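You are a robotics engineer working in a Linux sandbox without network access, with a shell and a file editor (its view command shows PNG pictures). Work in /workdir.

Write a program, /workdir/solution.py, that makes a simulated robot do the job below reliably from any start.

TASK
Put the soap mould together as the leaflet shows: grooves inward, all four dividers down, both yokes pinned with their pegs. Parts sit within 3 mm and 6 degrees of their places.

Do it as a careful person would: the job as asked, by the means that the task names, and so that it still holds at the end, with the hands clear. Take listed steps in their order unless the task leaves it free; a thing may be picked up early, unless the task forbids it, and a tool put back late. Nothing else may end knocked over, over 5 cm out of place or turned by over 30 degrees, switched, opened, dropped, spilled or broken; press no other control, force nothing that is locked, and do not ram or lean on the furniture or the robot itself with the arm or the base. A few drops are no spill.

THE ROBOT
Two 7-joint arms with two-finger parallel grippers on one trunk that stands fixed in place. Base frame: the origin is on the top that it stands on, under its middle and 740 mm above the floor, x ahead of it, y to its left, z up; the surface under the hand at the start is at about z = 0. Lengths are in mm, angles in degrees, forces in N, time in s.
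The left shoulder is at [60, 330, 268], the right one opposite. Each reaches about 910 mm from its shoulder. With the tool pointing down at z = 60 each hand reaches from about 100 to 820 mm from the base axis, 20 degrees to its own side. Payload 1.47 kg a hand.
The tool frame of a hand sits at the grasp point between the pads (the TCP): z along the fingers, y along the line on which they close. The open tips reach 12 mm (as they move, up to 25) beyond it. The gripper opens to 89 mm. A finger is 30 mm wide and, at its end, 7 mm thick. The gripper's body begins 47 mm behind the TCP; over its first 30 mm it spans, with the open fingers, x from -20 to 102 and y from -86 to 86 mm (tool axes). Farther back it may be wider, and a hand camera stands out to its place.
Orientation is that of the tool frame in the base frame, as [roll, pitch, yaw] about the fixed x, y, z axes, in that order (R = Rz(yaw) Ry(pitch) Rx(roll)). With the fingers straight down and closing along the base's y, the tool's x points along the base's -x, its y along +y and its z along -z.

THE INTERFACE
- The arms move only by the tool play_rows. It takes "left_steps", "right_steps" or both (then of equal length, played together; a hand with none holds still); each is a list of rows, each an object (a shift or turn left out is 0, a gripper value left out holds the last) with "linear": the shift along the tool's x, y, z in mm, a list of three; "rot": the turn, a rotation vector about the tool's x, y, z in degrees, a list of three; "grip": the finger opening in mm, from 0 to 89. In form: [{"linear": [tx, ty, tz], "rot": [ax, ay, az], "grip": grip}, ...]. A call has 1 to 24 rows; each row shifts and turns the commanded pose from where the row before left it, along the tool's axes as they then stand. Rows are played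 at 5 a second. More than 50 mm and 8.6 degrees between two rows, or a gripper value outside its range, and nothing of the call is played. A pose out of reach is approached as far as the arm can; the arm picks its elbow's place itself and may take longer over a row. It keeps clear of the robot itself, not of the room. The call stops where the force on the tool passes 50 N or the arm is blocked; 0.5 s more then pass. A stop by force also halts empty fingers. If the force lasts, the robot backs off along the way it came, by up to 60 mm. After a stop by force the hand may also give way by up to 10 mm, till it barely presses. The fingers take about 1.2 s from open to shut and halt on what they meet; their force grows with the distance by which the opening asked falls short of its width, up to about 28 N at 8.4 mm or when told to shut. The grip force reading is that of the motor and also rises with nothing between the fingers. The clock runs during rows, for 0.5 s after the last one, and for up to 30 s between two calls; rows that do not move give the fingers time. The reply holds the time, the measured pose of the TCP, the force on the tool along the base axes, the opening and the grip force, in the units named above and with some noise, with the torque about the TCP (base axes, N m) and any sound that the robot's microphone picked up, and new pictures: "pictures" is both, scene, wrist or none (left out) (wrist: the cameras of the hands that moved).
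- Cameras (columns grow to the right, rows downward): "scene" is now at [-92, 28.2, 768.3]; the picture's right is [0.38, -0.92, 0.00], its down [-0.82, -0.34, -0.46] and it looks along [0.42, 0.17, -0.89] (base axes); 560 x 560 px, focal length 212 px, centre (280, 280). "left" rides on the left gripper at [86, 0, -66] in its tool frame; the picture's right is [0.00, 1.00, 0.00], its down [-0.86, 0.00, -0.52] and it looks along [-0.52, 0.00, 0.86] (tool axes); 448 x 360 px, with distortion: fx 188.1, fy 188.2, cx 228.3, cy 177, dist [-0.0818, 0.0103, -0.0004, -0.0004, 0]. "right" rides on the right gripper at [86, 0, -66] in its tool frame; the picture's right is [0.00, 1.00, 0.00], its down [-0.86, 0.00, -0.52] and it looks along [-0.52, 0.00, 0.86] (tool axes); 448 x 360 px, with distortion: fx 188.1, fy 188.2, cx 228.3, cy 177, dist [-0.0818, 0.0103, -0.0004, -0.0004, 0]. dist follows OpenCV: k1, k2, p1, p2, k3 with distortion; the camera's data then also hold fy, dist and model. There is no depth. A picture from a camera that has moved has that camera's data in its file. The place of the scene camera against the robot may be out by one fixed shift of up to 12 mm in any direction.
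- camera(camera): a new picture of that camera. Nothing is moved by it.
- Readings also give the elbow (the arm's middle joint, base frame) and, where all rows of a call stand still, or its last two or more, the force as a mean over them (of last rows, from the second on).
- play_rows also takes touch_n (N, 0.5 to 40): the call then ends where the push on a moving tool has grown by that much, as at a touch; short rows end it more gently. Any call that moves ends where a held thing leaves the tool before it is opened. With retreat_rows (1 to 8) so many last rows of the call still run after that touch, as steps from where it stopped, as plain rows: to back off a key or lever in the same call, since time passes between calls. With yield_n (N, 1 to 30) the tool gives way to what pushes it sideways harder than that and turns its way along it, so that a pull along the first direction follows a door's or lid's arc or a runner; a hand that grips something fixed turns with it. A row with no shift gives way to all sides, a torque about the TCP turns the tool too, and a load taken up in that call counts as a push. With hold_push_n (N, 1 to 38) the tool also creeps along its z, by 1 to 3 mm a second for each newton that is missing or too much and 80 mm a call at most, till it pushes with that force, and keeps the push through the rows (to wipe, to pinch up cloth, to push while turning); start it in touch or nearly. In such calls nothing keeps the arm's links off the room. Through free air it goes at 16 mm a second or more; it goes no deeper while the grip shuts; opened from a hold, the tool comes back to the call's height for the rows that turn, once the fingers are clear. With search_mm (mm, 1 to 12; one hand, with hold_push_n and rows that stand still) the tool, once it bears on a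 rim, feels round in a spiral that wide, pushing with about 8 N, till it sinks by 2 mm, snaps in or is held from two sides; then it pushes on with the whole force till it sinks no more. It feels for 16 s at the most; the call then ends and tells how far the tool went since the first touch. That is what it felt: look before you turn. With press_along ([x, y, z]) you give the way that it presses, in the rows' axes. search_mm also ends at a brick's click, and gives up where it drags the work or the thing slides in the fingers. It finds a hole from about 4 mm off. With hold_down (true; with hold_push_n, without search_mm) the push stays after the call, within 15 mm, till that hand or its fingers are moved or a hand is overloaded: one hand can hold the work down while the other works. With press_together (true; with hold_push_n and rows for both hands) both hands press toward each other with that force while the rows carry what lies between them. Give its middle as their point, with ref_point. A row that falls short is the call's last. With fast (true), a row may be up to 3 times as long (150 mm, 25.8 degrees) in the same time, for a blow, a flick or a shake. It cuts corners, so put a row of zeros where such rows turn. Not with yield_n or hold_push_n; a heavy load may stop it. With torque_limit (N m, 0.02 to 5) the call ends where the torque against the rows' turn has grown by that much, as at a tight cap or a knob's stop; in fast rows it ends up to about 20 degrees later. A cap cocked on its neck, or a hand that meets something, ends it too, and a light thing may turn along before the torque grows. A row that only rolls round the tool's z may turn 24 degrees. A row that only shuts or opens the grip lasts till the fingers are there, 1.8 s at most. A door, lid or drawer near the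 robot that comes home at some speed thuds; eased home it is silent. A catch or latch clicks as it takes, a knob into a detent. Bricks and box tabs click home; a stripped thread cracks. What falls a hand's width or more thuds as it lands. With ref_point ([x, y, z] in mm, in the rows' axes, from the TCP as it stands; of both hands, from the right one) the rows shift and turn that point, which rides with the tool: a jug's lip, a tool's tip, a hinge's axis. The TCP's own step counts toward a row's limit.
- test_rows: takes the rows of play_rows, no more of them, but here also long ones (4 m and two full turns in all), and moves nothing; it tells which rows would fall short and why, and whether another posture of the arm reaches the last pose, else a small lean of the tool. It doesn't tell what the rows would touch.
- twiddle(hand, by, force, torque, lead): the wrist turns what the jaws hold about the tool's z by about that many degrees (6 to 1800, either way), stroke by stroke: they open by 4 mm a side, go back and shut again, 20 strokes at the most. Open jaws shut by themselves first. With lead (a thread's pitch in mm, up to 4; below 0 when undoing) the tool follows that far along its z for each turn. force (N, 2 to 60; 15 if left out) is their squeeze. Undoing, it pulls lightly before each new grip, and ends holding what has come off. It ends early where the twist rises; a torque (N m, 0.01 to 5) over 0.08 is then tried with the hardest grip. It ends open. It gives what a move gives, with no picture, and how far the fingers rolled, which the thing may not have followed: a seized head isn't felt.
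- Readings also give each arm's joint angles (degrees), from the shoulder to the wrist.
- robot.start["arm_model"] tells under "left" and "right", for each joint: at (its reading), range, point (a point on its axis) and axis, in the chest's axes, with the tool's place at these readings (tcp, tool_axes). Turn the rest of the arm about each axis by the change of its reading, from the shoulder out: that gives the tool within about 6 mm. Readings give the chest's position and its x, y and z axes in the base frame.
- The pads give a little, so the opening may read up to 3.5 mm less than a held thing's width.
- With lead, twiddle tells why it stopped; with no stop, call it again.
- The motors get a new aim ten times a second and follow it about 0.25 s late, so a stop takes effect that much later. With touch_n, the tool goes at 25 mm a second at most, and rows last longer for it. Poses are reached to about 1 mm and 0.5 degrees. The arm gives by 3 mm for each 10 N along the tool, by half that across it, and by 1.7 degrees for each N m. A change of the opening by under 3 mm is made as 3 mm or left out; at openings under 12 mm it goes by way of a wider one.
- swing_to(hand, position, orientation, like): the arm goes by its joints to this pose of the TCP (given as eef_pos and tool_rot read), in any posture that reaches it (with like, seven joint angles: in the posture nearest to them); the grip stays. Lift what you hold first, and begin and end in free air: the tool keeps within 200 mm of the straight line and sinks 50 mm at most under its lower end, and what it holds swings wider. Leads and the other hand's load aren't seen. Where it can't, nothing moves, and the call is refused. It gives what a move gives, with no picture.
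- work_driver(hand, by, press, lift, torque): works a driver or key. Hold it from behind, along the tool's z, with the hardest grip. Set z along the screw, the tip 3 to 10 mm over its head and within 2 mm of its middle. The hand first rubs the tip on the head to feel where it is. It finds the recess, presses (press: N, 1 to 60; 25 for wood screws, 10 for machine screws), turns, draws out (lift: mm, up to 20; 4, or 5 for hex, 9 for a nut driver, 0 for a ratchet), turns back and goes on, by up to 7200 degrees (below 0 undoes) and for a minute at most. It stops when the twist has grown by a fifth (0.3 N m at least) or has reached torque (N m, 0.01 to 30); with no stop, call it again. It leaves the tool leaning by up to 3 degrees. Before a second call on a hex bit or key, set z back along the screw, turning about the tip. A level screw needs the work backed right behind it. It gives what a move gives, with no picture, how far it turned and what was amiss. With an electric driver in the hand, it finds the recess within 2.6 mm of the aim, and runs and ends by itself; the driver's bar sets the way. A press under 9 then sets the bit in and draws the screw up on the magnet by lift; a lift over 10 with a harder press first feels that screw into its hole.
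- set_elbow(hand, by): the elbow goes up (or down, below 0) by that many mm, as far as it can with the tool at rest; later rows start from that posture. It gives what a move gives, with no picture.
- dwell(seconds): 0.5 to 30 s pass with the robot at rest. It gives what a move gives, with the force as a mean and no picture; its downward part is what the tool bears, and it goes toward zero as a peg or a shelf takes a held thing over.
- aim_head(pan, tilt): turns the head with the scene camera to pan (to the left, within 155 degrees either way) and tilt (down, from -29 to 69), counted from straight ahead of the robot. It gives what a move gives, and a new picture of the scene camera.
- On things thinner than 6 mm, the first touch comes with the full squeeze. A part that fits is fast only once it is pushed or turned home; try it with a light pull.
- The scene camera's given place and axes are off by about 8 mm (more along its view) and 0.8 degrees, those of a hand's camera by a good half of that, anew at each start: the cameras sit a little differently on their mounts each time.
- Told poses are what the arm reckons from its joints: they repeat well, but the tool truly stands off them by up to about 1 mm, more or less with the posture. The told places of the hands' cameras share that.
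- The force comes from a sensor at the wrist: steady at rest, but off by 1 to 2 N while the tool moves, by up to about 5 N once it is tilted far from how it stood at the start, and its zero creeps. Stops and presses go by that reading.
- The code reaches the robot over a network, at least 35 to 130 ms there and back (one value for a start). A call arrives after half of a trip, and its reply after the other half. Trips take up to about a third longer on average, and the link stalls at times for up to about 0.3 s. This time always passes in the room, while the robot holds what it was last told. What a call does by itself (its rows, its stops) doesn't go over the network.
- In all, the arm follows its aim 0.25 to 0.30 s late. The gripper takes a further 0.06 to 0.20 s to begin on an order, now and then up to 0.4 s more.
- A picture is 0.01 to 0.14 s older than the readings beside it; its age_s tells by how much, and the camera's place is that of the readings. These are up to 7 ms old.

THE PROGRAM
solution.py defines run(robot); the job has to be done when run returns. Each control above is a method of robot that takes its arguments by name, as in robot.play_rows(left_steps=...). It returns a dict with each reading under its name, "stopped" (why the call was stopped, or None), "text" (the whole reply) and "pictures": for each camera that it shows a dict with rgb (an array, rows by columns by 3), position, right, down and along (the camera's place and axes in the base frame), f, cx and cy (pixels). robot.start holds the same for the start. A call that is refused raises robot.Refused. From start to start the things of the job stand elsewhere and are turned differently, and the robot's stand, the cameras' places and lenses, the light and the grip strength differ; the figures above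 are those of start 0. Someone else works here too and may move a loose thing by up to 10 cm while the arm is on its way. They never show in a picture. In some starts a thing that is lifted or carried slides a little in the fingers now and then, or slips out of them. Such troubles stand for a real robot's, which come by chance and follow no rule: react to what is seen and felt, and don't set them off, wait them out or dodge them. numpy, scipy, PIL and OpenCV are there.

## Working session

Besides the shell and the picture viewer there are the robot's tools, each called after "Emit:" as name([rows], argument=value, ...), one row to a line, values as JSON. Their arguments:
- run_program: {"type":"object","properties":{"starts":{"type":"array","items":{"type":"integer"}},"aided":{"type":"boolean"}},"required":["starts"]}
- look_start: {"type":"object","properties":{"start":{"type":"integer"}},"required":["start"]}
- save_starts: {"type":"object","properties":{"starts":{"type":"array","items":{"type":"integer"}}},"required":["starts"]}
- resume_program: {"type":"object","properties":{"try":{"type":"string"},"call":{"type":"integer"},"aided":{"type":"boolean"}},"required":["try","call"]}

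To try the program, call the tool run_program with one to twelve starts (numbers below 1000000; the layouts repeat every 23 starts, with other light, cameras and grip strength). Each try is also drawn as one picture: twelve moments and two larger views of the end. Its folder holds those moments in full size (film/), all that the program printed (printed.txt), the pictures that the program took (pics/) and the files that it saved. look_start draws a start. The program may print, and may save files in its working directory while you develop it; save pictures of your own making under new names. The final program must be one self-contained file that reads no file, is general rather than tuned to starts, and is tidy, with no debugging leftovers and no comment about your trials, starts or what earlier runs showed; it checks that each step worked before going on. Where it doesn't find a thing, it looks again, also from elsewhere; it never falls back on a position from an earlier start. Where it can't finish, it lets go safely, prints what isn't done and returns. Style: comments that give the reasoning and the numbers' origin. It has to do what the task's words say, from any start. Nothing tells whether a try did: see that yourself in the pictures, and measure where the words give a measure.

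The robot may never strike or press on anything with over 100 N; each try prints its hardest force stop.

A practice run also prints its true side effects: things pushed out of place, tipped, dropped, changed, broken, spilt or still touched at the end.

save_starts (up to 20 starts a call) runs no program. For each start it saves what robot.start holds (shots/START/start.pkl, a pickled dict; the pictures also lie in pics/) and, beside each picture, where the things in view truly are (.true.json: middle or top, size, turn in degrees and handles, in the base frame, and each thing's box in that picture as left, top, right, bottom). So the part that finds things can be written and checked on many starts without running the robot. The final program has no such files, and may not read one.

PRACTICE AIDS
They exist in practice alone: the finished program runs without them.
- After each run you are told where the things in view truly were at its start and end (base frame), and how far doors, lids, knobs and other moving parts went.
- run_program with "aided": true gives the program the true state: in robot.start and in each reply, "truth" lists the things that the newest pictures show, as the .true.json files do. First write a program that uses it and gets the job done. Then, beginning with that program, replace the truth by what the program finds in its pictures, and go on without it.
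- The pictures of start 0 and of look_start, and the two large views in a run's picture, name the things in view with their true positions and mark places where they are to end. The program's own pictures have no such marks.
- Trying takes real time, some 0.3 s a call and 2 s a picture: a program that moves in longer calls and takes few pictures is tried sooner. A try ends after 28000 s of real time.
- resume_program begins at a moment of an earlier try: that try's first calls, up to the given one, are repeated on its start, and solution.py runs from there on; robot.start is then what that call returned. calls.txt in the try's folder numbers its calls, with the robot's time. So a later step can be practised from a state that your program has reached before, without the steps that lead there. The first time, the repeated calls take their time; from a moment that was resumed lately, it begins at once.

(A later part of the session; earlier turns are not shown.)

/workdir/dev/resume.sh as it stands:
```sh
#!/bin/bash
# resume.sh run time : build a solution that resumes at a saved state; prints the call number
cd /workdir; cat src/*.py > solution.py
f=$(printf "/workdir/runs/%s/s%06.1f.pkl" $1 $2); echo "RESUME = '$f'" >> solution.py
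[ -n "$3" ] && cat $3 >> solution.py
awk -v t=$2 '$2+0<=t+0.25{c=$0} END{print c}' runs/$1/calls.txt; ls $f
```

Emit:
run_program(starts=[11,13,14,15,16,18,19,21,22], aided=true)

```text
start 11: the program crashed; ended at 0 s after 0 calls; force stops 0; side effects: none; picture: runs/016_start11/film.png
truly, at the start (base frame, mm): mould base middle [353.0, 103.0, 10.0], turned 58.0 degrees; grooved side middle [222.0, 431.0, 33.0], turned 87.0 degrees; end block middle [163.0, 279.0, 28.0], turned -18.0 degrees; blue yoke middle [413.0, 355.0, 15.0], turned -65.0 degrees; locking peg middle [167.0, -273.0, 25.0], turned 55.0 degrees; grooved side middle [132.0, -108.0, 33.0], turned -82.0 degrees; end block middle [115.0, 107.0, 28.0], turned 71.0 degrees; blue yoke middle [333.0, 524.0, 15.0], turned -44.0 degrees; locking peg middle [444.0, -229.0, 25.0], turned -68.0 degrees; divider middle [350.0, -105.0, 42.0], turned -90.0 degrees; divider middle [350.0, -155.0, 42.0], turned -90.0 degrees; divider middle [350.0, -205.0, 42.0], turned -90.0 degrees; divider middle [350.0, -255.0, 42.0], turned -90.0 degrees; divider holder middle [350.0, -210.0, 9.0], turned -90.0 degrees; leaflet middle [642.0, 124.0, 133.0], turned -93.0 degrees
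truly, at the end (base frame, mm): mould base middle [353.0, 103.0, 10.0], turned 58.0 degrees; grooved side middle [222.0, 431.0, 33.0], turned 87.0 degrees; end block middle [163.0, 279.0, 28.0], turned -18.0 degrees; blue yoke middle [413.0, 355.0, 15.0], turned -65.0 degrees; locking peg middle [167.0, -273.0, 25.0], turned 55.0 degrees; grooved side middle [132.0, -108.0, 33.0], turned -82.0 degrees; end block middle [115.0, 107.0, 28.0], turned 71.0 degrees; blue yoke middle [333.0, 524.0, 15.0], turned -44.0 degrees; locking peg middle [444.0, -229.0, 25.0], turned -68.0 degrees; divider middle [350.0, -105.0, 42.0], turned -90.0 degrees; divider middle [350.0, -155.0, 42.0], turned -90.0 degrees; divider middle [350.0, -205.0, 42.0], turned -90.0 degrees; divider middle [350.0, -255.0, 42.0], turned -90.0 degrees; divider holder middle [350.0, -210.0, 9.0], turned -90.0 degrees; leaflet middle [642.0, 124.0, 133.0], turned -93.0 degrees
Traceback (most recent call last):
  File "solution.py", line 1411, in run
    Job(robot).assemble()
    ~~~~~~~~~~~~~~~~~~~^^
  File "solution.py", line 1383, in assemble
    self.survey()
    ~~~~~~~~~~~^^
  File "solution.py", line 1213, in survey
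    views = self.first_views()
  File "solution.py", line 1091, in first_views
    arm.move(arm.raised(arm.aim, SURVEY_HEIGHT), grip=89)
             ^^^^^^^^^^
AttributeError: 'Arm' object has no attribute 'raised'

start 13: the program crashed; ended at 0 s after 0 calls; force stops 0; side effects: none; picture: runs/016_start13/film.png
truly, at the start (base frame, mm): mould base middle [242.0, 172.0, 10.0], turned 176.0 degrees; grooved side middle [250.0, 569.0, 33.0], turned 91.0 degrees; end block middle [138.0, 557.0, 28.0], turned -117.0 degrees; blue yoke middle [422.0, 552.0, 15.0], turned -70.0 degrees; locking peg middle [318.0, 52.0, 25.0], turned -87.0 degrees; grooved side middle [121.0, -81.0, 33.0], turned -91.0 degrees; end block middle [193.0, 410.0, 28.0], turned 30.0 degrees; blue yoke middle [404.0, 362.0, 15.0], turned 138.0 degrees; locking peg middle [429.0, -68.0, 25.0], turned -53.0 degrees; divider middle [341.0, -6.0, 42.0], turned -89.0 degrees; divider middle [342.0, -56.0, 42.0], turned -89.0 degrees; divider middle [343.0, -106.0, 42.0], turned -89.0 degrees; divider middle [344.0, -156.0, 42.0], turned -89.0 degrees; leaflet middle [594.0, 117.0, 133.0], turned -90.0 degrees; divider holder middle [343.0, -111.0, 9.0], turned -89.0 degrees
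truly, at the end (base frame, mm): mould base middle [242.0, 172.0, 10.0], turned 176.0 degrees; grooved side middle [250.0, 569.0, 33.0], turned 91.0 degrees; end block middle [138.0, 557.0, 28.0], turned -117.0 degrees; blue yoke middle [422.0, 552.0, 15.0], turned -70.0 degrees; locking peg middle [318.0, 52.0, 25.0], turned -87.0 degrees; grooved side middle [121.0, -81.0, 33.0], turned -91.0 degrees; end block middle [193.0, 410.0, 28.0], turned 30.0 degrees; blue yoke middle [404.0, 362.0, 15.0], turned 138.0 degrees; locking peg middle [429.0, -68.0, 25.0], turned -53.0 degrees; divider middle [341.0, -6.0, 42.0], turned -89.0 degrees; divider middle [342.0, -56.0, 42.0], turned -89.0 degrees; divider middle [343.0, -106.0, 42.0], turned -89.0 degrees; divider middle [344.0, -156.0, 42.0], turned -89.0 degrees; leaflet middle [594.0, 117.0, 133.0], turned -90.0 degrees; divider holder middle [343.0, -111.0, 9.0], turned -89.0 degrees
Traceback (most recent call last):
  File "solution.py", line 1411, in run
    Job(robot).assemble()
    ~~~~~~~~~~~~~~~~~~~^^
  File "solution.py", line 1383, in assemble
    self.survey()
    ~~~~~~~~~~~^^
  File "solution.py", line 1213, in survey
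    views = self.first_views()
  File "solution.py", line 1091, in first_views
    arm.move(arm.raised(arm.aim, SURVEY_HEIGHT), grip=89)
             ^^^^^^^^^^
AttributeError: 'Arm' object has no attribute 'raised'

start 14: the program crashed; ended at 0 s after 0 calls; force stops 0; side effects: none; picture: runs/016_start14/film.png
truly, at the start (base frame, mm): mould base middle [221.0, 305.0, 10.0], turned 83.0 degrees; grooved side middle [143.0, 599.0, 33.0], turned 64.0 degrees; end block middle [348.0, 264.0, 28.0], turned -7.0 degrees; blue yoke middle [454.0, 468.0, 15.0], turned -180.0 degrees; locking peg middle [374.0, -122.0, 25.0], turned 112.0 degrees; grooved side middle [249.0, 9.0, 33.0], turned -63.0 degrees; end block middle [304.0, 645.0, 28.0], turned -12.0 degrees; blue yoke middle [408.0, 673.0, 15.0], turned 91.0 degrees; locking peg middle [252.0, -190.0, 25.0], turned -139.0 degrees; divider middle [398.0, 146.0, 42.0], turned -84.0 degrees; divider middle [403.0, 97.0, 42.0], turned -84.0 degrees; divider middle [409.0, 47.0, 42.0], turned -84.0 degrees; divider middle [414.0, -3.0, 42.0], turned -84.0 degrees; divider holder middle [409.0, 42.0, 9.0], turned -84.0 degrees; leaflet middle [610.0, 303.0, 133.0], turned -93.0 degrees
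truly, at the end (base frame, mm): mould base middle [221.0, 305.0, 10.0], turned 83.0 degrees; grooved side middle [143.0, 599.0, 33.0], turned 64.0 degrees; end block middle [348.0, 264.0, 28.0], turned -7.0 degrees; blue yoke middle [454.0, 468.0, 15.0], turned -180.0 degrees; locking peg middle [374.0, -122.0, 25.0], turned 112.0 degrees; grooved side middle [249.0, 9.0, 33.0], turned -63.0 degrees; end block middle [304.0, 645.0, 28.0], turned -12.0 degrees; blue yoke middle [408.0, 673.0, 15.0], turned 91.0 degrees; locking peg middle [252.0, -190.0, 25.0], turned -139.0 degrees; divider middle [398.0, 146.0, 42.0], turned -84.0 degrees; divider middle [403.0, 97.0, 42.0], turned -84.0 degrees; divider middle [409.0, 47.0, 42.0], turned -84.0 degrees; divider middle [414.0, -3.0, 42.0], turned -84.0 degrees; divider holder middle [409.0, 42.0, 9.0], turned -84.0 degrees; leaflet middle [610.0, 303.0, 133.0], turned -93.0 degrees
Traceback (most recent call last):
  File "solution.py", line 1411, in run
    Job(robot).assemble()
    ~~~~~~~~~~~~~~~~~~~^^
  File "solution.py", line 1383, in assemble
    self.survey()
    ~~~~~~~~~~~^^
  File "solution.py", line 1213, in survey
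    views = self.first_views()
  File "solution.py", line 1091, in first_views
    arm.move(arm.raised(arm.aim, SURVEY_HEIGHT), grip=89)
             ^^^^^^^^^^
AttributeError: 'Arm' object has no attribute 'raised'

start 15: the program crashed; ended at 0 s after 0 calls; force stops 0; side effects: none; picture: runs/016_start15/film.png
truly, at the start (base frame, mm): mould base middle [279.0, 116.0, 10.0], turned -93.0 degrees; grooved side middle [205.0, 435.0, 33.0], turned 92.0 degrees; end block middle [114.0, 107.0, 28.0], turned -122.0 degrees; blue yoke middle [467.0, 212.0, 15.0], turned 176.0 degrees; locking peg middle [213.0, -97.0, 25.0], turned -109.0 degrees; grooved side middle [258.0, -257.0, 33.0], turned -99.0 degrees; end block middle [278.0, 376.0, 28.0], turned 62.0 degrees; blue yoke middle [437.0, 427.0, 15.0], turned -35.0 degrees; locking peg middle [124.0, -118.0, 25.0], turned 23.0 degrees; divider middle [378.0, -123.0, 42.0], turned -89.0 degrees; divider middle [379.0, -173.0, 42.0], turned -89.0 degrees; divider middle [380.0, -223.0, 42.0], turned -89.0 degrees; divider middle [381.0, -273.0, 42.0], turned -89.0 degrees; divider holder middle [380.0, -228.0, 9.0], turned -89.0 degrees; leaflet middle [611.0, 209.0, 133.0], turned -92.0 degrees
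truly, at the end (base frame, mm): mould base middle [279.0, 116.0, 10.0], turned -93.0 degrees; grooved side middle [205.0, 435.0, 33.0], turned 92.0 degrees; end block middle [114.0, 107.0, 28.0], turned -122.0 degrees; blue yoke middle [467.0, 212.0, 15.0], turned 176.0 degrees; locking peg middle [213.0, -97.0, 25.0], turned -109.0 degrees; grooved side middle [258.0, -257.0, 33.0], turned -99.0 degrees; end block middle [278.0, 376.0, 28.0], turned 62.0 degrees; blue yoke middle [437.0, 427.0, 15.0], turned -35.0 degrees; locking peg middle [124.0, -118.0, 25.0], turned 23.0 degrees; divider middle [378.0, -123.0, 42.0], turned -89.0 degrees; divider middle [379.0, -173.0, 42.0], turned -89.0 degrees; divider middle [380.0, -223.0, 42.0], turned -89.0 degrees; divider middle [381.0, -273.0, 42.0], turned -89.0 degrees; divider holder middle [380.0, -228.0, 9.0], turned -89.0 degrees; leaflet middle [611.0, 209.0, 133.0], turned -92.0 degrees
Traceback (most recent call last):
  File "solution.py", line 1411, in run
    Job(robot).assemble()
    ~~~~~~~~~~~~~~~~~~~^^
  File "solution.py", line 1383, in assemble
    self.survey()
    ~~~~~~~~~~~^^
  File "solution.py", line 1213, in survey
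    views = self.first_views()
  File "solution.py", line 1091, in first_views
    arm.move(arm.raised(arm.aim, SURVEY_HEIGHT), grip=89)
             ^^^^^^^^^^
AttributeError: 'Arm' object has no attribute 'raised'

start 16: the program crashed; ended at 0 s after 0 calls; force stops 0; side effects: none; picture: runs/016_start16/film.png
truly, at the start (base frame, mm): mould base middle [296.0, 276.0, 10.0], turned 160.0 degrees; grooved side middle [234.0, 663.0, 33.0], turned 83.0 degrees; end block middle [309.0, 458.0, 28.0], turned 142.0 degrees; blue yoke middle [403.0, 811.0, 15.0], turned -43.0 degrees; locking peg middle [79.0, 97.0, 25.0], turned 127.0 degrees; grooved side middle [222.0, 6.0, 33.0], turned -87.0 degrees; end block middle [332.0, 610.0, 28.0], turned 149.0 degrees; locking peg middle [508.0, 102.0, 25.0], turned 32.0 degrees; divider middle [351.0, 66.0, 42.0], turned -97.0 degrees; divider middle [345.0, 16.0, 42.0], turned -97.0 degrees; divider middle [339.0, -33.0, 42.0], turned -97.0 degrees; divider middle [333.0, -83.0, 42.0], turned -97.0 degrees; divider holder middle [338.0, -38.0, 9.0], turned -97.0 degrees; leaflet middle [611.0, 347.0, 133.0], turned -90.0 degrees
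truly, at the end (base frame, mm): mould base middle [296.0, 276.0, 10.0], turned 160.0 degrees; grooved side middle [234.0, 663.0, 33.0], turned 83.0 degrees; end block middle [309.0, 458.0, 28.0], turned 142.0 degrees; blue yoke middle [403.0, 811.0, 15.0], turned -43.0 degrees; locking peg middle [79.0, 97.0, 25.0], turned 127.0 degrees; grooved side middle [222.0, 6.0, 33.0], turned -87.0 degrees; end block middle [332.0, 610.0, 28.0], turned 149.0 degrees; locking peg middle [508.0, 102.0, 25.0], turned 32.0 degrees; divider middle [351.0, 66.0, 42.0], turned -97.0 degrees; divider middle [345.0, 16.0, 42.0], turned -97.0 degrees; divider middle [339.0, -33.0, 42.0], turned -97.0 degrees; divider middle [333.0, -83.0, 42.0], turned -97.0 degrees; divider holder middle [338.0, -38.0, 9.0], turned -97.0 degrees; leaflet middle [611.0, 347.0, 133.0], turned -90.0 degrees
Traceback (most recent call last):
  File "solution.py", line 1411, in run
    Job(robot).assemble()
    ~~~~~~~~~~~~~~~~~~~^^
  File "solution.py", line 1383, in assemble
    self.survey()
    ~~~~~~~~~~~^^
  File "solution.py", line 1213, in survey
    views = self.first_views()
  File "solution.py", line 1091, in first_views
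    arm.move(arm.raised(arm.aim, SURVEY_HEIGHT), grip=89)
             ^^^^^^^^^^
AttributeError: 'Arm' object has no attribute 'raised'

start 18: the program crashed; ended at 0 s after 0 calls; force stops 0; side effects: none; picture: runs/016_start18/film.png
truly, at the start (base frame, mm): mould base middle [236.0, 213.0, 10.0], turned -103.0 degrees; grooved side middle [250.0, 565.0, 33.0], turned 88.0 degrees; end block middle [455.0, 240.0, 28.0], turned -175.0 degrees; blue yoke middle [341.0, 606.0, 15.0], turned -128.0 degrees; locking peg middle [457.0, -176.0, 25.0], turned 31.0 degrees; grooved side middle [174.0, -123.0, 33.0], turned -67.0 degrees; end block middle [374.0, 448.0, 28.0], turned 164.0 degrees; blue yoke middle [144.0, 475.0, 15.0], turned 9.0 degrees; locking peg middle [462.0, 16.0, 25.0], turned -12.0 degrees; divider middle [367.0, -4.0, 42.0], turned -96.0 degrees; divider middle [362.0, -53.0, 42.0], turned -96.0 degrees; divider middle [356.0, -103.0, 42.0], turned -96.0 degrees; divider middle [351.0, -153.0, 42.0], turned -96.0 degrees; divider holder middle [356.0, -108.0, 9.0], turned -96.0 degrees; leaflet middle [627.0, 276.0, 133.0], turned -85.0 degrees; soap pot middle [630.0, 690.0, 65.0], turned -82.0 degrees
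truly, at the end (base frame, mm): mould base middle [236.0, 213.0, 10.0], turned -103.0 degrees; grooved side middle [250.0, 565.0, 33.0], turned 88.0 degrees; end block middle [455.0, 240.0, 28.0], turned -175.0 degrees; blue yoke middle [341.0, 606.0, 15.0], turned -128.0 degrees; locking peg middle [457.0, -176.0, 25.0], turned 31.0 degrees; grooved side middle [174.0, -123.0, 33.0], turned -67.0 degrees; end block middle [374.0, 448.0, 28.0], turned 164.0 degrees; blue yoke middle [144.0, 475.0, 15.0], turned 9.0 degrees; locking peg middle [462.0, 16.0, 25.0], turned -12.0 degrees; divider middle [367.0, -4.0, 42.0], turned -96.0 degrees; divider middle [362.0, -53.0, 42.0], turned -96.0 degrees; divider middle [356.0, -103.0, 42.0], turned -96.0 degrees; divider middle [351.0, -153.0, 42.0], turned -96.0 degrees; divider holder middle [356.0, -108.0, 9.0], turned -96.0 degrees; leaflet middle [627.0, 276.0, 133.0], turned -85.0 degrees; soap pot middle [630.0, 690.0, 65.0], turned -82.0 degrees
Traceback (most recent call last):
  File "solution.py", line 1411, in run
    Job(robot).assemble()
    ~~~~~~~~~~~~~~~~~~~^^
  File "solution.py", line 1383, in assemble
    self.survey()
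    ~~~~~~~~~~~^^
  File "solution.py", line 1213, in survey
    views = self.first_views()
  File "solution.py", line 1091, in first_views
    arm.move(arm.raised(arm.aim, SURVEY_HEIGHT), grip=89)
             ^^^^^^^^^^
AttributeError: 'Arm' object has no attribute 'raised'

start 19: the program crashed; ended at 0 s after 0 calls; force stops 0; side effects: none; picture: runs/016_start19/film.png
truly, at the start (base frame, mm): mould base middle [170.0, -99.0, 10.0], turned 105.0 degrees; grooved side middle [298.0, 202.0, 33.0], turned 66.0 degrees; end block middle [48.0, 138.0, 28.0], turned -178.0 degrees; blue yoke middle [410.0, -27.0, 15.0], turned -83.0 degrees; locking peg middle [418.0, -540.0, 25.0], turned -80.0 degrees; grooved side middle [193.0, -426.0, 33.0], turned -109.0 degrees; end block middle [419.0, 127.0, 28.0], turned 179.0 degrees; blue yoke middle [380.0, 405.0, 15.0], turned -126.0 degrees; locking peg middle [329.0, -512.0, 25.0], turned -96.0 degrees; divider middle [363.0, -198.0, 42.0], turned -86.0 degrees; divider middle [366.0, -248.0, 42.0], turned -86.0 degrees; divider middle [369.0, -298.0, 42.0], turned -86.0 degrees; divider middle [372.0, -348.0, 42.0], turned -86.0 degrees; divider holder middle [369.0, -303.0, 9.0], turned -86.0 degrees; leaflet middle [609.0, -139.0, 133.0], turned -93.0 degrees
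truly, at the end (base frame, mm): mould base middle [170.0, -99.0, 10.0], turned 105.0 degrees; grooved side middle [298.0, 202.0, 33.0], turned 66.0 degrees; end block middle [48.0, 138.0, 28.0], turned -178.0 degrees; blue yoke middle [410.0, -27.0, 15.0], turned -83.0 degrees; locking peg middle [418.0, -540.0, 25.0], turned -80.0 degrees; grooved side middle [193.0, -426.0, 33.0], turned -109.0 degrees; end block middle [419.0, 127.0, 28.0], turned 179.0 degrees; blue yoke middle [380.0, 405.0, 15.0], turned -126.0 degrees; locking peg middle [329.0, -512.0, 25.0], turned -96.0 degrees; divider middle [363.0, -198.0, 42.0], turned -86.0 degrees; divider middle [366.0, -248.0, 42.0], turned -86.0 degrees; divider middle [369.0, -298.0, 42.0], turned -86.0 degrees; divider middle [372.0, -348.0, 42.0], turned -86.0 degrees; divider holder middle [369.0, -303.0, 9.0], turned -86.0 degrees; leaflet middle [609.0, -139.0, 133.0], turned -93.0 degrees
Traceback (most recent call last):
  File "solution.py", line 1411, in run
    Job(robot).assemble()
    ~~~~~~~~~~~~~~~~~~~^^
  File "solution.py", line 1383, in assemble
    self.survey()
    ~~~~~~~~~~~^^
  File "solution.py", line 1213, in survey
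    views = self.first_views()
  File "solution.py", line 1091, in first_views
    arm.move(arm.raised(arm.aim, SURVEY_HEIGHT), grip=89)
             ^^^^^^^^^^
AttributeError: 'Arm' object has no attribute 'raised'

start 21: the program crashed; ended at 0 s after 0 calls; force stops 0; side effects: none; picture: runs/016_start21/film.png
truly, at the start (base frame, mm): mould base middle [243.0, 232.0, 10.0], turned -81.0 degrees; grooved side middle [234.0, 588.0, 33.0], turned 89.0 degrees; end block middle [387.0, 268.0, 28.0], turned 38.0 degrees; blue yoke middle [287.0, 623.0, 15.0], turned -11.0 degrees; locking peg middle [413.0, -53.0, 25.0], turned -77.0 degrees; grooved side middle [116.0, -72.0, 33.0], turned -108.0 degrees; end block middle [457.0, 379.0, 28.0], turned -20.0 degrees; blue yoke middle [410.0, 524.0, 15.0], turned -49.0 degrees; locking peg middle [513.0, -192.0, 25.0], turned 41.0 degrees; divider middle [334.0, 10.0, 42.0], turned -96.0 degrees; divider middle [329.0, -40.0, 42.0], turned -96.0 degrees; divider middle [324.0, -90.0, 42.0], turned -96.0 degrees; divider middle [318.0, -140.0, 42.0], turned -96.0 degrees; leaflet middle [625.0, 193.0, 133.0], turned -84.0 degrees; divider holder middle [323.0, -95.0, 9.0], turned -96.0 degrees; soap pot middle [630.0, 690.0, 65.0], turned -82.0 degrees
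truly, at the end (base frame, mm): mould base middle [243.0, 232.0, 10.0], turned -81.0 degrees; grooved side middle [234.0, 588.0, 33.0], turned 89.0 degrees; end block middle [387.0, 268.0, 28.0], turned 38.0 degrees; blue yoke middle [287.0, 623.0, 15.0], turned -11.0 degrees; locking peg middle [413.0, -53.0, 25.0], turned -77.0 degrees; grooved side middle [116.0, -72.0, 33.0], turned -108.0 degrees; end block middle [457.0, 379.0, 28.0], turned -20.0 degrees; blue yoke middle [410.0, 524.0, 15.0], turned -49.0 degrees; locking peg middle [513.0, -192.0, 25.0], turned 41.0 degrees; divider middle [334.0, 10.0, 42.0], turned -96.0 degrees; divider middle [329.0, -40.0, 42.0], turned -96.0 degrees; divider middle [324.0, -90.0, 42.0], turned -96.0 degrees; divider middle [318.0, -140.0, 42.0], turned -96.0 degrees; leaflet middle [625.0, 193.0, 133.0], turned -84.0 degrees; divider holder middle [323.0, -95.0, 9.0], turned -96.0 degrees; soap pot middle [630.0, 690.0, 65.0], turned -82.0 degrees
Traceback (most recent call last):
  File "solution.py", line 1411, in run
    Job(robot).assemble()
    ~~~~~~~~~~~~~~~~~~~^^
  File "solution.py", line 1383, in assemble
    self.survey()
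    ~~~~~~~~~~~^^
  File "solution.py", line 1213, in survey
    views = self.first_views()
  File "solution.py", line 1091, in first_views
    arm.move(arm.raised(arm.aim, SURVEY_HEIGHT), grip=89)
             ^^^^^^^^^^
AttributeError: 'Arm' object has no attribute 'raised'

start 22: the program crashed; ended at 0 s after 0 calls; force stops 0; side effects: none; picture: runs/016_start22/film.png
truly, at the start (base frame, mm): mould base middle [181.0, 55.0, 10.0], turned -95.0 degrees; grooved side middle [187.0, 414.0, 33.0], turned 103.0 degrees; end block middle [343.0, 336.0, 28.0], turned -116.0 degrees; blue yoke middle [416.0, 436.0, 15.0], turned -113.0 degrees; locking peg middle [206.0, -279.0, 25.0], turned 121.0 degrees; grooved side middle [266.0, -286.0, 33.0], turned -88.0 degrees; end block middle [343.0, -5.0, 28.0], turned 26.0 degrees; blue yoke middle [380.0, 232.0, 15.0], turned -62.0 degrees; locking peg middle [505.0, -304.0, 25.0], turned 137.0 degrees; divider middle [404.0, -113.0, 42.0], turned -98.0 degrees; divider middle [397.0, -163.0, 42.0], turned -98.0 degrees; divider middle [390.0, -212.0, 42.0], turned -98.0 degrees; divider middle [383.0, -262.0, 42.0], turned -98.0 degrees; leaflet middle [629.0, 63.0, 133.0], turned -94.0 degrees; divider holder middle [389.0, -217.0, 9.0], turned -98.0 degrees; soap pot middle [630.0, 540.0, 65.0], turned -82.0 degrees
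truly, at the end (base frame, mm): mould base middle [181.0, 55.0, 10.0], turned -95.0 degrees; grooved side middle [187.0, 414.0, 33.0], turned 103.0 degrees; end block middle [343.0, 336.0, 28.0], turned -116.0 degrees; blue yoke middle [416.0, 436.0, 15.0], turned -113.0 degrees; locking peg middle [206.0, -279.0, 25.0], turned 121.0 degrees; grooved side middle [266.0, -286.0, 33.0], turned -88.0 degrees; end block middle [343.0, -5.0, 28.0], turned 26.0 degrees; blue yoke middle [380.0, 232.0, 15.0], turned -62.0 degrees; locking peg middle [505.0, -304.0, 25.0], turned 137.0 degrees; divider middle [404.0, -113.0, 42.0], turned -98.0 degrees; divider middle [397.0, -163.0, 42.0], turned -98.0 degrees; divider middle [390.0, -212.0, 42.0], turned -98.0 degrees; divider middle [383.0, -262.0, 42.0], turned -98.0 degrees; leaflet middle [629.0, 63.0, 133.0], turned -94.0 degrees; divider holder middle [389.0, -217.0, 9.0], turned -98.0 degrees; soap pot middle [630.0, 540.0, 65.0], turned -82.0 degrees
Traceback (most recent call last):
  File "solution.py", line 1411, in run
    Job(robot).assemble()
    ~~~~~~~~~~~~~~~~~~~^^
  File "solution.py", line 1383, in assemble
    self.survey()
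    ~~~~~~~~~~~^^
  File "solution.py", line 1213, in survey
    views = self.first_views()
  File "solution.py", line 1091, in first_views
    arm.move(arm.raised(arm.aim, SURVEY_HEIGHT), grip=89)
             ^^^^^^^^^^
AttributeError: 'Arm' object has no attribute 'raised'
```

```bash
cd /workdir && cat > dev/lint.py <<'E'
import ast,builtins,symtable,numpy as np,cv2,itertools,functools,contextlib,pickle,time,io
from scipy import ndimage
from scipy.spatial.transform import Rotation
src=open('/workdir/solution.py').read();tree=ast.parse(src)
defined=set()
for n in ast.walk(tree):
    if isinstance(n,(ast.FunctionDef,ast.ClassDef)): defined.add(n.name)
    if isinstance(n,ast.Attribute) and isinstance(n.ctx,ast.Store): defined.add(n.attr)
    if isinstance(n,ast.ClassDef):
        for m in ast.walk(n):
            if isinstance(m,ast.Name) and isinstance(m.ctx,ast.Store) and m.id.isupper(): defined.add(m.id)
ok=set('play_rows swing_to camera dwell test_rows Refused start __dict__ set_elbow'.split())
for o in(np,np.linalg,np.random,np.random.Generator,np.ndarray,cv2,list,dict,str,set,Rotation,ndimage,itertools,functools,contextlib,pickle,pickle.Pickler,pickle.Unpickler,time,io.TextIOWrapper): ok|=set(dir(o))
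bad={(n.attr,n.lineno) for n in ast.walk(tree) if isinstance(n,ast.Attribute) and n.attr not in defined|ok}
top=symtable.symtable(src,'s','exec');G={s.get_name() for s in top.get_symbols() if s.is_assigned() or s.is_imported() or s.is_namespace()}|set(dir(builtins))
used=set()
def walk(t):
    for s in t.get_symbols():
        if s.is_referenced(): used.add(s.get_name())
        if s.is_global() and s.is_referenced() and s.get_name() not in G: bad.add((s.get_name(),t.get_name()))
    for c in t.get_children(): walk(c)
walk(top)
# calls with the wrong number of arguments
fn={}
for n in ast.walk(tree):
    if isinstance(n,ast.FunctionDef): fn.setdefault(n.name,[]).append(n)
for n in ast.walk(tree):
    if isinstance(n,ast.Call) and not any(isinstance(a,ast.Starred) for a in n.args):
        name=getattr(n.func,'attr',getattr(n.func,'id',None))
        if name in fn and name not in dir(np)+dir(list)+['__init__','dump','load']:
            def fits(f):
                a=[x.arg for x in f.args.args if x.arg!='self'];need=a[:len(a)-len(f.args.defaults)]
                kw={k.arg for k in n.keywords}
                return (len(n.args)<=len(a) or f.args.vararg) and all(x in kw for x in need[len(n.args):]) and (f.args.kwarg or kw<=set(a))
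            if not any(map(fits,fn[name])): bad.add(('args of '+name,n.lineno))
attrs={n.attr for n in ast.walk(tree) if isinstance(n,ast.Attribute) and isinstance(n.ctx,ast.Load)}
print('BAD',bad) if bad else print('lint ok')
print('unused:',sorted((defined|G-set(dir(builtins)))-used-attrs-{'run','__init__','persistent_id','persistent_load'}))
E
cat > dev/build.sh <<'E'
#!/bin/bash
cd /workdir; cat src/*.py "$@" > solution.py; python dev/lint.py
E
echo 'python dev/lint.py' >> dev/resume.sh
dev/build.sh
sed -i 's/arm.move(arm.raised(arm.aim, SURVEY_HEIGHT), grip=89)/arm.lift(SURVEY_HEIGHT - arm.aim[2, 3], grip=89)/' src/50_bench.py; dev/build.sh
```

```text
BAD {('args of seat', 1347), ('args of norm', 67), ('args of over', 1355), ('raised', 1091), ('args of seat', 1361)}
unused: ['_look', 'project', 'time']
BAD {('args of seat', 1361), ('args of seat', 1347), ('args of norm', 67), ('args of over', 1355)}
unused: ['_look', 'project', 'time']
```

Emit:
run_program(starts=[11,13], aided=true)

```text
start 11: the program ran to its end; ended at 202 s after 112 calls; force stops 0; side effects: none; picture: runs/017_start11/film.png
truly, at the start (base frame, mm): mould base middle [353.0, 103.0, 10.0], turned 58.0 degrees; grooved side middle [222.0, 431.0, 33.0], turned 87.0 degrees; end block middle [163.0, 279.0, 28.0], turned -18.0 degrees; blue yoke middle [413.0, 355.0, 15.0], turned -65.0 degrees; locking peg middle [167.0, -273.0, 25.0], turned 55.0 degrees; grooved side middle [132.0, -108.0, 33.0], turned -82.0 degrees; end block middle [115.0, 107.0, 28.0], turned 71.0 degrees; blue yoke middle [333.0, 524.0, 15.0], turned -44.0 degrees; locking peg middle [444.0, -229.0, 25.0], turned -68.0 degrees; divider middle [350.0, -105.0, 42.0], turned -90.0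 degrees; divider middle [350.0, -155.0, 42.0], turned -90.0 degrees; divider middle [350.0, -205.0, 42.0], turned -90.0 degrees; divider middle [350.0, -255.0, 42.0], turned -90.0 degrees; divider holder middle [350.0, -210.0, 9.0], turned -90.0 degrees; leaflet middle [642.0, 124.0, 133.0], turned -93.0 degrees
truly, at the end (base frame, mm): mould base middle [352.0, 102.0, 10.0], turned 58.0 degrees; grooved side middle [313.0, 126.0, 44.0], turned 58.0 degrees; end block middle [163.0, 279.0, 28.0], turned -18.0 degrees; blue yoke middle [413.0, 355.0, 15.0], turned -65.0 degrees; locking peg middle [167.0, -273.0, 25.0], turned 55.0 degrees; grooved side middle [390.0, 78.0, 44.0], turned -122.0 degrees; end block middle [297.0, 13.0, 48.0], turned 58.0 degrees; blue yoke middle [333.0, 524.0, 15.0], turned -44.0 degrees; locking peg middle [444.0, -229.0, 25.0], turned -68.0 degrees; divider middle [350.0, -105.0, 42.0], turned -90.0 degrees; divider middle [350.0, -155.0, 42.0], turned -90.0 degrees; divider middle [350.0, -205.0, 42.0], turned -90.0 degrees; divider middle [350.0, -255.0, 42.0], turned -90.0 degrees; divider holder middle [350.0, -210.0, 9.0], turned -90.0 degrees; leaflet middle [642.0, 124.0, 133.0], turned -93.0 degrees

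start 13: the program ran to its end; ended at 271 s after 153 calls; force stops 0; side effects: none; picture: runs/017_start13/film.png
truly, at the start (base frame, mm): mould base middle [242.0, 172.0, 10.0], turned 176.0 degrees; grooved side middle [250.0, 569.0, 33.0], turned 91.0 degrees; end block middle [138.0, 557.0, 28.0], turned -117.0 degrees; blue yoke middle [422.0, 552.0, 15.0], turned -70.0 degrees; locking peg middle [318.0, 52.0, 25.0], turned -87.0 degrees; grooved side middle [121.0, -81.0, 33.0], turned -91.0 degrees; end block middle [193.0, 410.0, 28.0], turned 30.0 degrees; blue yoke middle [404.0, 362.0, 15.0], turned 138.0 degrees; locking peg middle [429.0, -68.0, 25.0], turned -53.0 degrees; divider middle [341.0, -6.0, 42.0], turned -89.0 degrees; divider middle [342.0, -56.0, 42.0], turned -89.0 degrees; divider middle [343.0, -106.0, 42.0], turned -89.0 degrees; divider middle [344.0, -156.0, 42.0], turned -89.0 degrees; leaflet middle [594.0, 117.0, 133.0], turned -90.0 degrees; divider holder middle [343.0, -111.0, 9.0], turned -89.0 degrees
truly, at the end (base frame, mm): mould base middle [244.0, 173.0, 10.0], turned 176.0 degrees; grooved side middle [241.0, 127.0, 44.0], turned 176.0 degrees; end block middle [348.0, 165.0, 48.0], turned -5.0 degrees; blue yoke middle [422.0, 552.0, 15.0], turned -70.0 degrees; locking peg middle [318.0, 52.0, 25.0], turned -87.0 degrees; grooved side middle [248.0, 218.0, 44.0], turned -4.0 degrees; end block middle [194.0, 411.0, 28.0], turned 30.0 degrees; blue yoke middle [404.0, 362.0, 15.0], turned 138.0 degrees; locking peg middle [429.0, -68.0, 25.0], turned -53.0 degrees; divider middle [341.0, -6.0, 42.0], turned -89.0 degrees; divider middle [342.0, -56.0, 42.0], turned -89.0 degrees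; divider middle [343.0, -106.0, 42.0], turned -89.0 degrees; divider middle [344.0, -156.0, 42.0], turned -89.0 degrees; leaflet middle [594.0, 117.0, 133.0], turned -90.0 degrees
the end block did not go down
lifting the end block was stopped: stopped in row 1 (left hand): the held thing left the tool; the commanded pose is now the measured one
```

```bash
cd /workdir; ls; wc -l src/*.py; cat src/10_geometry.py src/15_consts.py src/20_shapes.py
```

```text
dev
pics
runs
shots
solution.py
src
start0
tab.py
   89 src/10_geometry.py
   33 src/15_consts.py
   92 src/20_shapes.py
  358 src/30_fit.py
  170 src/35_find.py
  178 src/40_arm.py
  201 src/50_bench.py
  292 src/60_job.py
   44 src/70_debug.py
 1457 total
import contextlib
import functools
import itertools

import cv2
import numpy as np
from scipy import ndimage
from scipy.spatial.distance import cdist
from scipy.spatial.transform import Rotation

# ---------------------------------------------------------------- poses
# A pose is a 4 x 4 matrix. Lengths are in mm, angles in degrees, forces in N.


def pose(at=(0, 0, 0), turn=(0, 0, 0)):
    """The pose at a point, turned by a rotation vector."""
    T = np.eye(4)
    T[:3, :3] = cv2.Rodrigues(np.radians(turn))[0]
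    T[:3, 3] = at
    return T


def shift(x=0.0, y=0.0, z=0.0):
    return pose((x, y, z))


def spin(x=0.0, y=0.0, z=0.0):
    return pose(turn=(x, y, z))


def inv(T):
    out = np.eye(4)
    out[:3, :3] = T[:3, :3].T
    out[:3, 3] = -T[:3, :3].T @ T[:3, 3]
    return out


def apply(T, points):
    return np.asarray(points, float) @ T[:3, :3].T + T[:3, 3]


def turn_of(R):
    return np.degrees(Rotation.from_matrix(R[:3, :3]).as_rotvec())


def offset(T, T0):
    """Shift and turn that lead from T0 to T, in the axes that both are given in."""
    return np.r_[T[:3, 3] - T0[:3, 3], turn_of(T[:3, :3] @ T0[:3, :3].T)]


def moved(T, step):
    """T shifted and turned about its own origin: the reverse of offset."""
    out = pose(T[:3, 3] + step[:3], step[3:])
    out[:3, :3] = out[:3, :3] @ T[:3, :3]
    return out


def yaw_of(T):
    return np.degrees(np.arctan2(T[1, 0], T[0, 0]))


def wrap(angle, period=360.0):
    return (angle + period / 2) % period - period / 2


def norm(v):
    return np.linalg.norm(v, axis=-1)


def box(x, y, z):
    """An upright box as its two corners; a single number stands for -it to +it."""
    return np.array([(-r, r) if np.isscalar(r) else sorted(r) for r in (x, y, z)], float).T


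def corners(b):
    return np.array(list(itertools.product(*b.T)))


def skin(b, step=15.0):
    """Points spread over a box's faces."""
    grid = np.array(list(itertools.product(
        *(np.linspace(low, high, int(np.ceil((high - low) / step)) + 1) for low, high in b.T))))
    return grid[((grid == b[0]) | (grid == b[1])).any(1)]


def box_distance(points, boxes):
    """From points to the nearest of some boxes; below zero inside one."""
    beyond = np.maximum(boxes[:, 0] - points[:, None], points[:, None] - boxes[:, 1])
    return (norm(np.maximum(beyond, 0)) + np.minimum(beyond.max(-1), 0)).min(1)


# ---------------------------------------------------------------- the robot
# Links in the arm's plane as (out, up) at zero angles, from robot.start['arm_model'].
UPPER_ARM, FOREARM, WRIST = np.array([52.5, 293.0]), np.array([-77.5, 342.5]), np.array([76.0, 247.0])
# The hand camera in the tool frame, as told: it leans 31 degrees toward the fingers.
HAND_CAMERA = shift(86.5, 0, -66.5) @ spin(y=-31.14) @ spin(z=90)
# Likely errors, as three shifts and three turns: a camera on its mount, an arm at its told pose.
CAMERA_MOUNT = np.array([4, 4, 8, 0.35, 0.35, 0.35])
ARM_SLACK = np.array([0.35, 0.35, 0.35, 0.04, 0.04, 0.04])
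EDGE_NOISE = 0.4                # pixels, on a clear edge


def tip_reach(opening):
    """How far the finger tips stand beyond the TCP: they come forward on an arc as they shut."""
    return np.interp(opening, (0, 20, 40, 60, 75, 89), (25, 24.8, 23.3, 20, 16.5, 12))


def gripper_boxes(opening):
    """The hand in the tool frame, as its camera shows it: tips, fingers, links, body."""
    tip, half = tip_reach(opening), opening / 2
    pieces = [(15, half, half + 7, tip - 17, tip), (15, half, half + 12, tip - 37, tip - 15),
              (18, half + 2, half + 22, tip - 50, tip - 35), (18, half + 2, half + 42, -50, tip - 45)]
    return np.array([box(x, (s * y0, s * y1), (z0, z1)) for x, y0, y1, z0, z1 in pieces for s in (1, -1)]
                    + [box((-20, 45), 86, (-120, -47))])


@functools.cache
def hand_skin(opening):
    """Points on the fingers, the knuckles, the body and the camera, in the tool frame."""
    rest = [box((-22, 45), min(86, opening / 2 + 48), (-80, -47)), box(40, 52, (-170, -80)),
            box((45, 104), 25, (-105, -47))]
    return np.concatenate([skin(b) for b in (*gripper_boxes(opening)[:-1], *rest)])


class Shape:
    """A part as boxes less cut-outs, with the edges that a camera can see on it.

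    Its origin is the middle of its underside, x runs along it and y through its thickness.
    """

    def __init__(self, name, colour, solids, cuts=(), rings=(), rods=()):
        self.name, self.colour, self.rods = name, colour, rods
        self.bounds = np.array([np.min(solids, (0, 1)), np.max(solids, (0, 1))])
        self.size = self.bounds[1] - self.bounds[0]
        grid = [np.unique(np.array([*solids, *cuts])[:, :, k]) for k in range(3)]
        mids = np.stack(np.meshgrid(*[(g[1:] + g[:-1]) / 2 for g in grid], indexing='ij'), -1)
        full = np.zeros(mids.shape[:3], bool)
        for blocks, value in ((solids, True), (cuts, False)):
            for b in blocks:
                full[((mids > b[0]) & (mids < b[1])).all(-1)] = value
        self.boxes = self._merge_cells(grid, full)
        self.hull = np.array(solids)
        self.rests = [np.eye(4)]
        edges = [] if rods else self._find_edges(grid, full)
        for x, y, z, radius in rings:
            a = np.linspace(0, 2 * np.pi, 13)
            # The chords' middles, where they are sampled, lie on the circle.
            r = radius / np.cos(a[1] / 2)
            rim = np.c_[x + r * np.cos(a), y + r * np.sin(a), np.full(13, z)]
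            edges += list(zip(rim[:-1], rim[1:]))
        self.edges = np.array(edges)

    @staticmethod
    def _merge_cells(grid, full):
        left, boxes = full.copy(), []
        while left.any():
            lo = np.argwhere(left)[0]
            hi = lo + 1
            for k in (2, 1, 0):
                while hi[k] < full.shape[k]:
                    hi[k] += 1
                    if not full[tuple(map(slice, lo, hi))].all():
                        hi[k] -= 1
                        break
            left[tuple(map(slice, lo, hi))] = False
            boxes.append([[g[i] for g, i in zip(grid, end)] for end in (lo, hi)])
        return np.array(boxes)

    @staticmethod
    def _find_edges(grid, full):
        """A grid line is an edge where one or three of the four cells round it are filled."""
        edges = []
        for k in range(3):
            a, b = (k + 1) % 3, (k + 2) % 3
            f = np.pad(full.transpose(k, a, b), 1).astype(int)
            odd = (f[:, 1:, 1:] + f[:, :-1, 1:] + f[:, 1:, :-1] + f[:, :-1, :-1]) % 2
            for i, j in np.argwhere(odd.any(0)):
                for run in np.flatnonzero(np.diff(odd[:, i, j])).reshape(-1, 2):
                    ends = np.zeros((2, 3))
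                    ends[:, k], ends[:, a], ends[:, b] = grid[k][run], grid[a][i], grid[b][j]
                    edges.append(ends)
        return edges

    def edges_from(self, eye):
        """The edges, with the outlines of the round pieces as they show from a point."""
        edges = list(self.edges)
        for radius, z0, z1 in self.rods:
            a = np.arctan2(eye[1], eye[0])
            half = np.arccos(radius / max(norm(eye[:2]), radius))
            for b in (a - half, a + half):
                edges.append([[radius * np.cos(b), radius * np.sin(b), z] for z in (z0, z1)])
        return np.array(edges)


# ---------------------------------------------------------------- the kit
# Sizes come from fitting these shapes to close-up pictures; the play is 0.5 to 1 mm a side.
POCKET_Y, POCKET_FLOOR, BASE_TOP, RIM = 45.5, 11.0, 20.0, 77.0
END_X, DIVIDER_X = (-104.2, 104.2), (-58.5, -19.5, 19.5, 58.5)
HOLDER_X, HOLDER_FLOOR = (-105, -55, -5, 45), 4.0
YOKE_LEGS, PEG_SHANK = 16.0, 30.0

BASE = Shape('mould base', 'red', [box(150, 72, (0, BASE_TOP))],
             [box(130.5, (y - 8.5, y + 8.5), (POCKET_FLOOR, BASE_TOP)) for y in (-POCKET_Y, POCKET_Y)])
# The grooves face -y.
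SIDE = Shape('grooved side', 'ochre', [box(130, 8, (0, 66))],
             [box((x - half, x + half), (-8, -2.9), (0, 66))
              for places, half in ((END_X, 9.75), (DIVIDER_X, 3.25)) for x in places])
END = Shape('end block', 'red', [box(41.5, 9, (0, 56.5))], rings=[(0, 0, 56.5, 4.4)])
DIVIDER = Shape('divider', 'green', [box(41.6, 2.5, (0, 56)), box(15.7, 2.5, (56, 76))])
YOKE = Shape('yoke', 'blue', [box(68, 10, (0, 30))], [box(54, 10, (0, YOKE_LEGS))], rings=[(0, 0, 30, 4.4)])
PEG = Shape('peg', 'red', [box(2.3, 2.3, (0, PEG_SHANK)), box(6.3, 6.3, (PEG_SHANK, 49))],
            rings=[(0, 0, PEG_SHANK, 9), (0, 0, 45.7, 9)], rods=[(3.3, 2, PEG_SHANK), (9, PEG_SHANK, 45.7)])
HOLDER = Shape('divider holder', 'green', [box(130, 50, (0, 18))], rings=[(105, y, 18, 4.6) for y in (-25, 25)])
PEG.rests.append(shift(z=9) @ spin(y=90) @ shift(z=-25))
```

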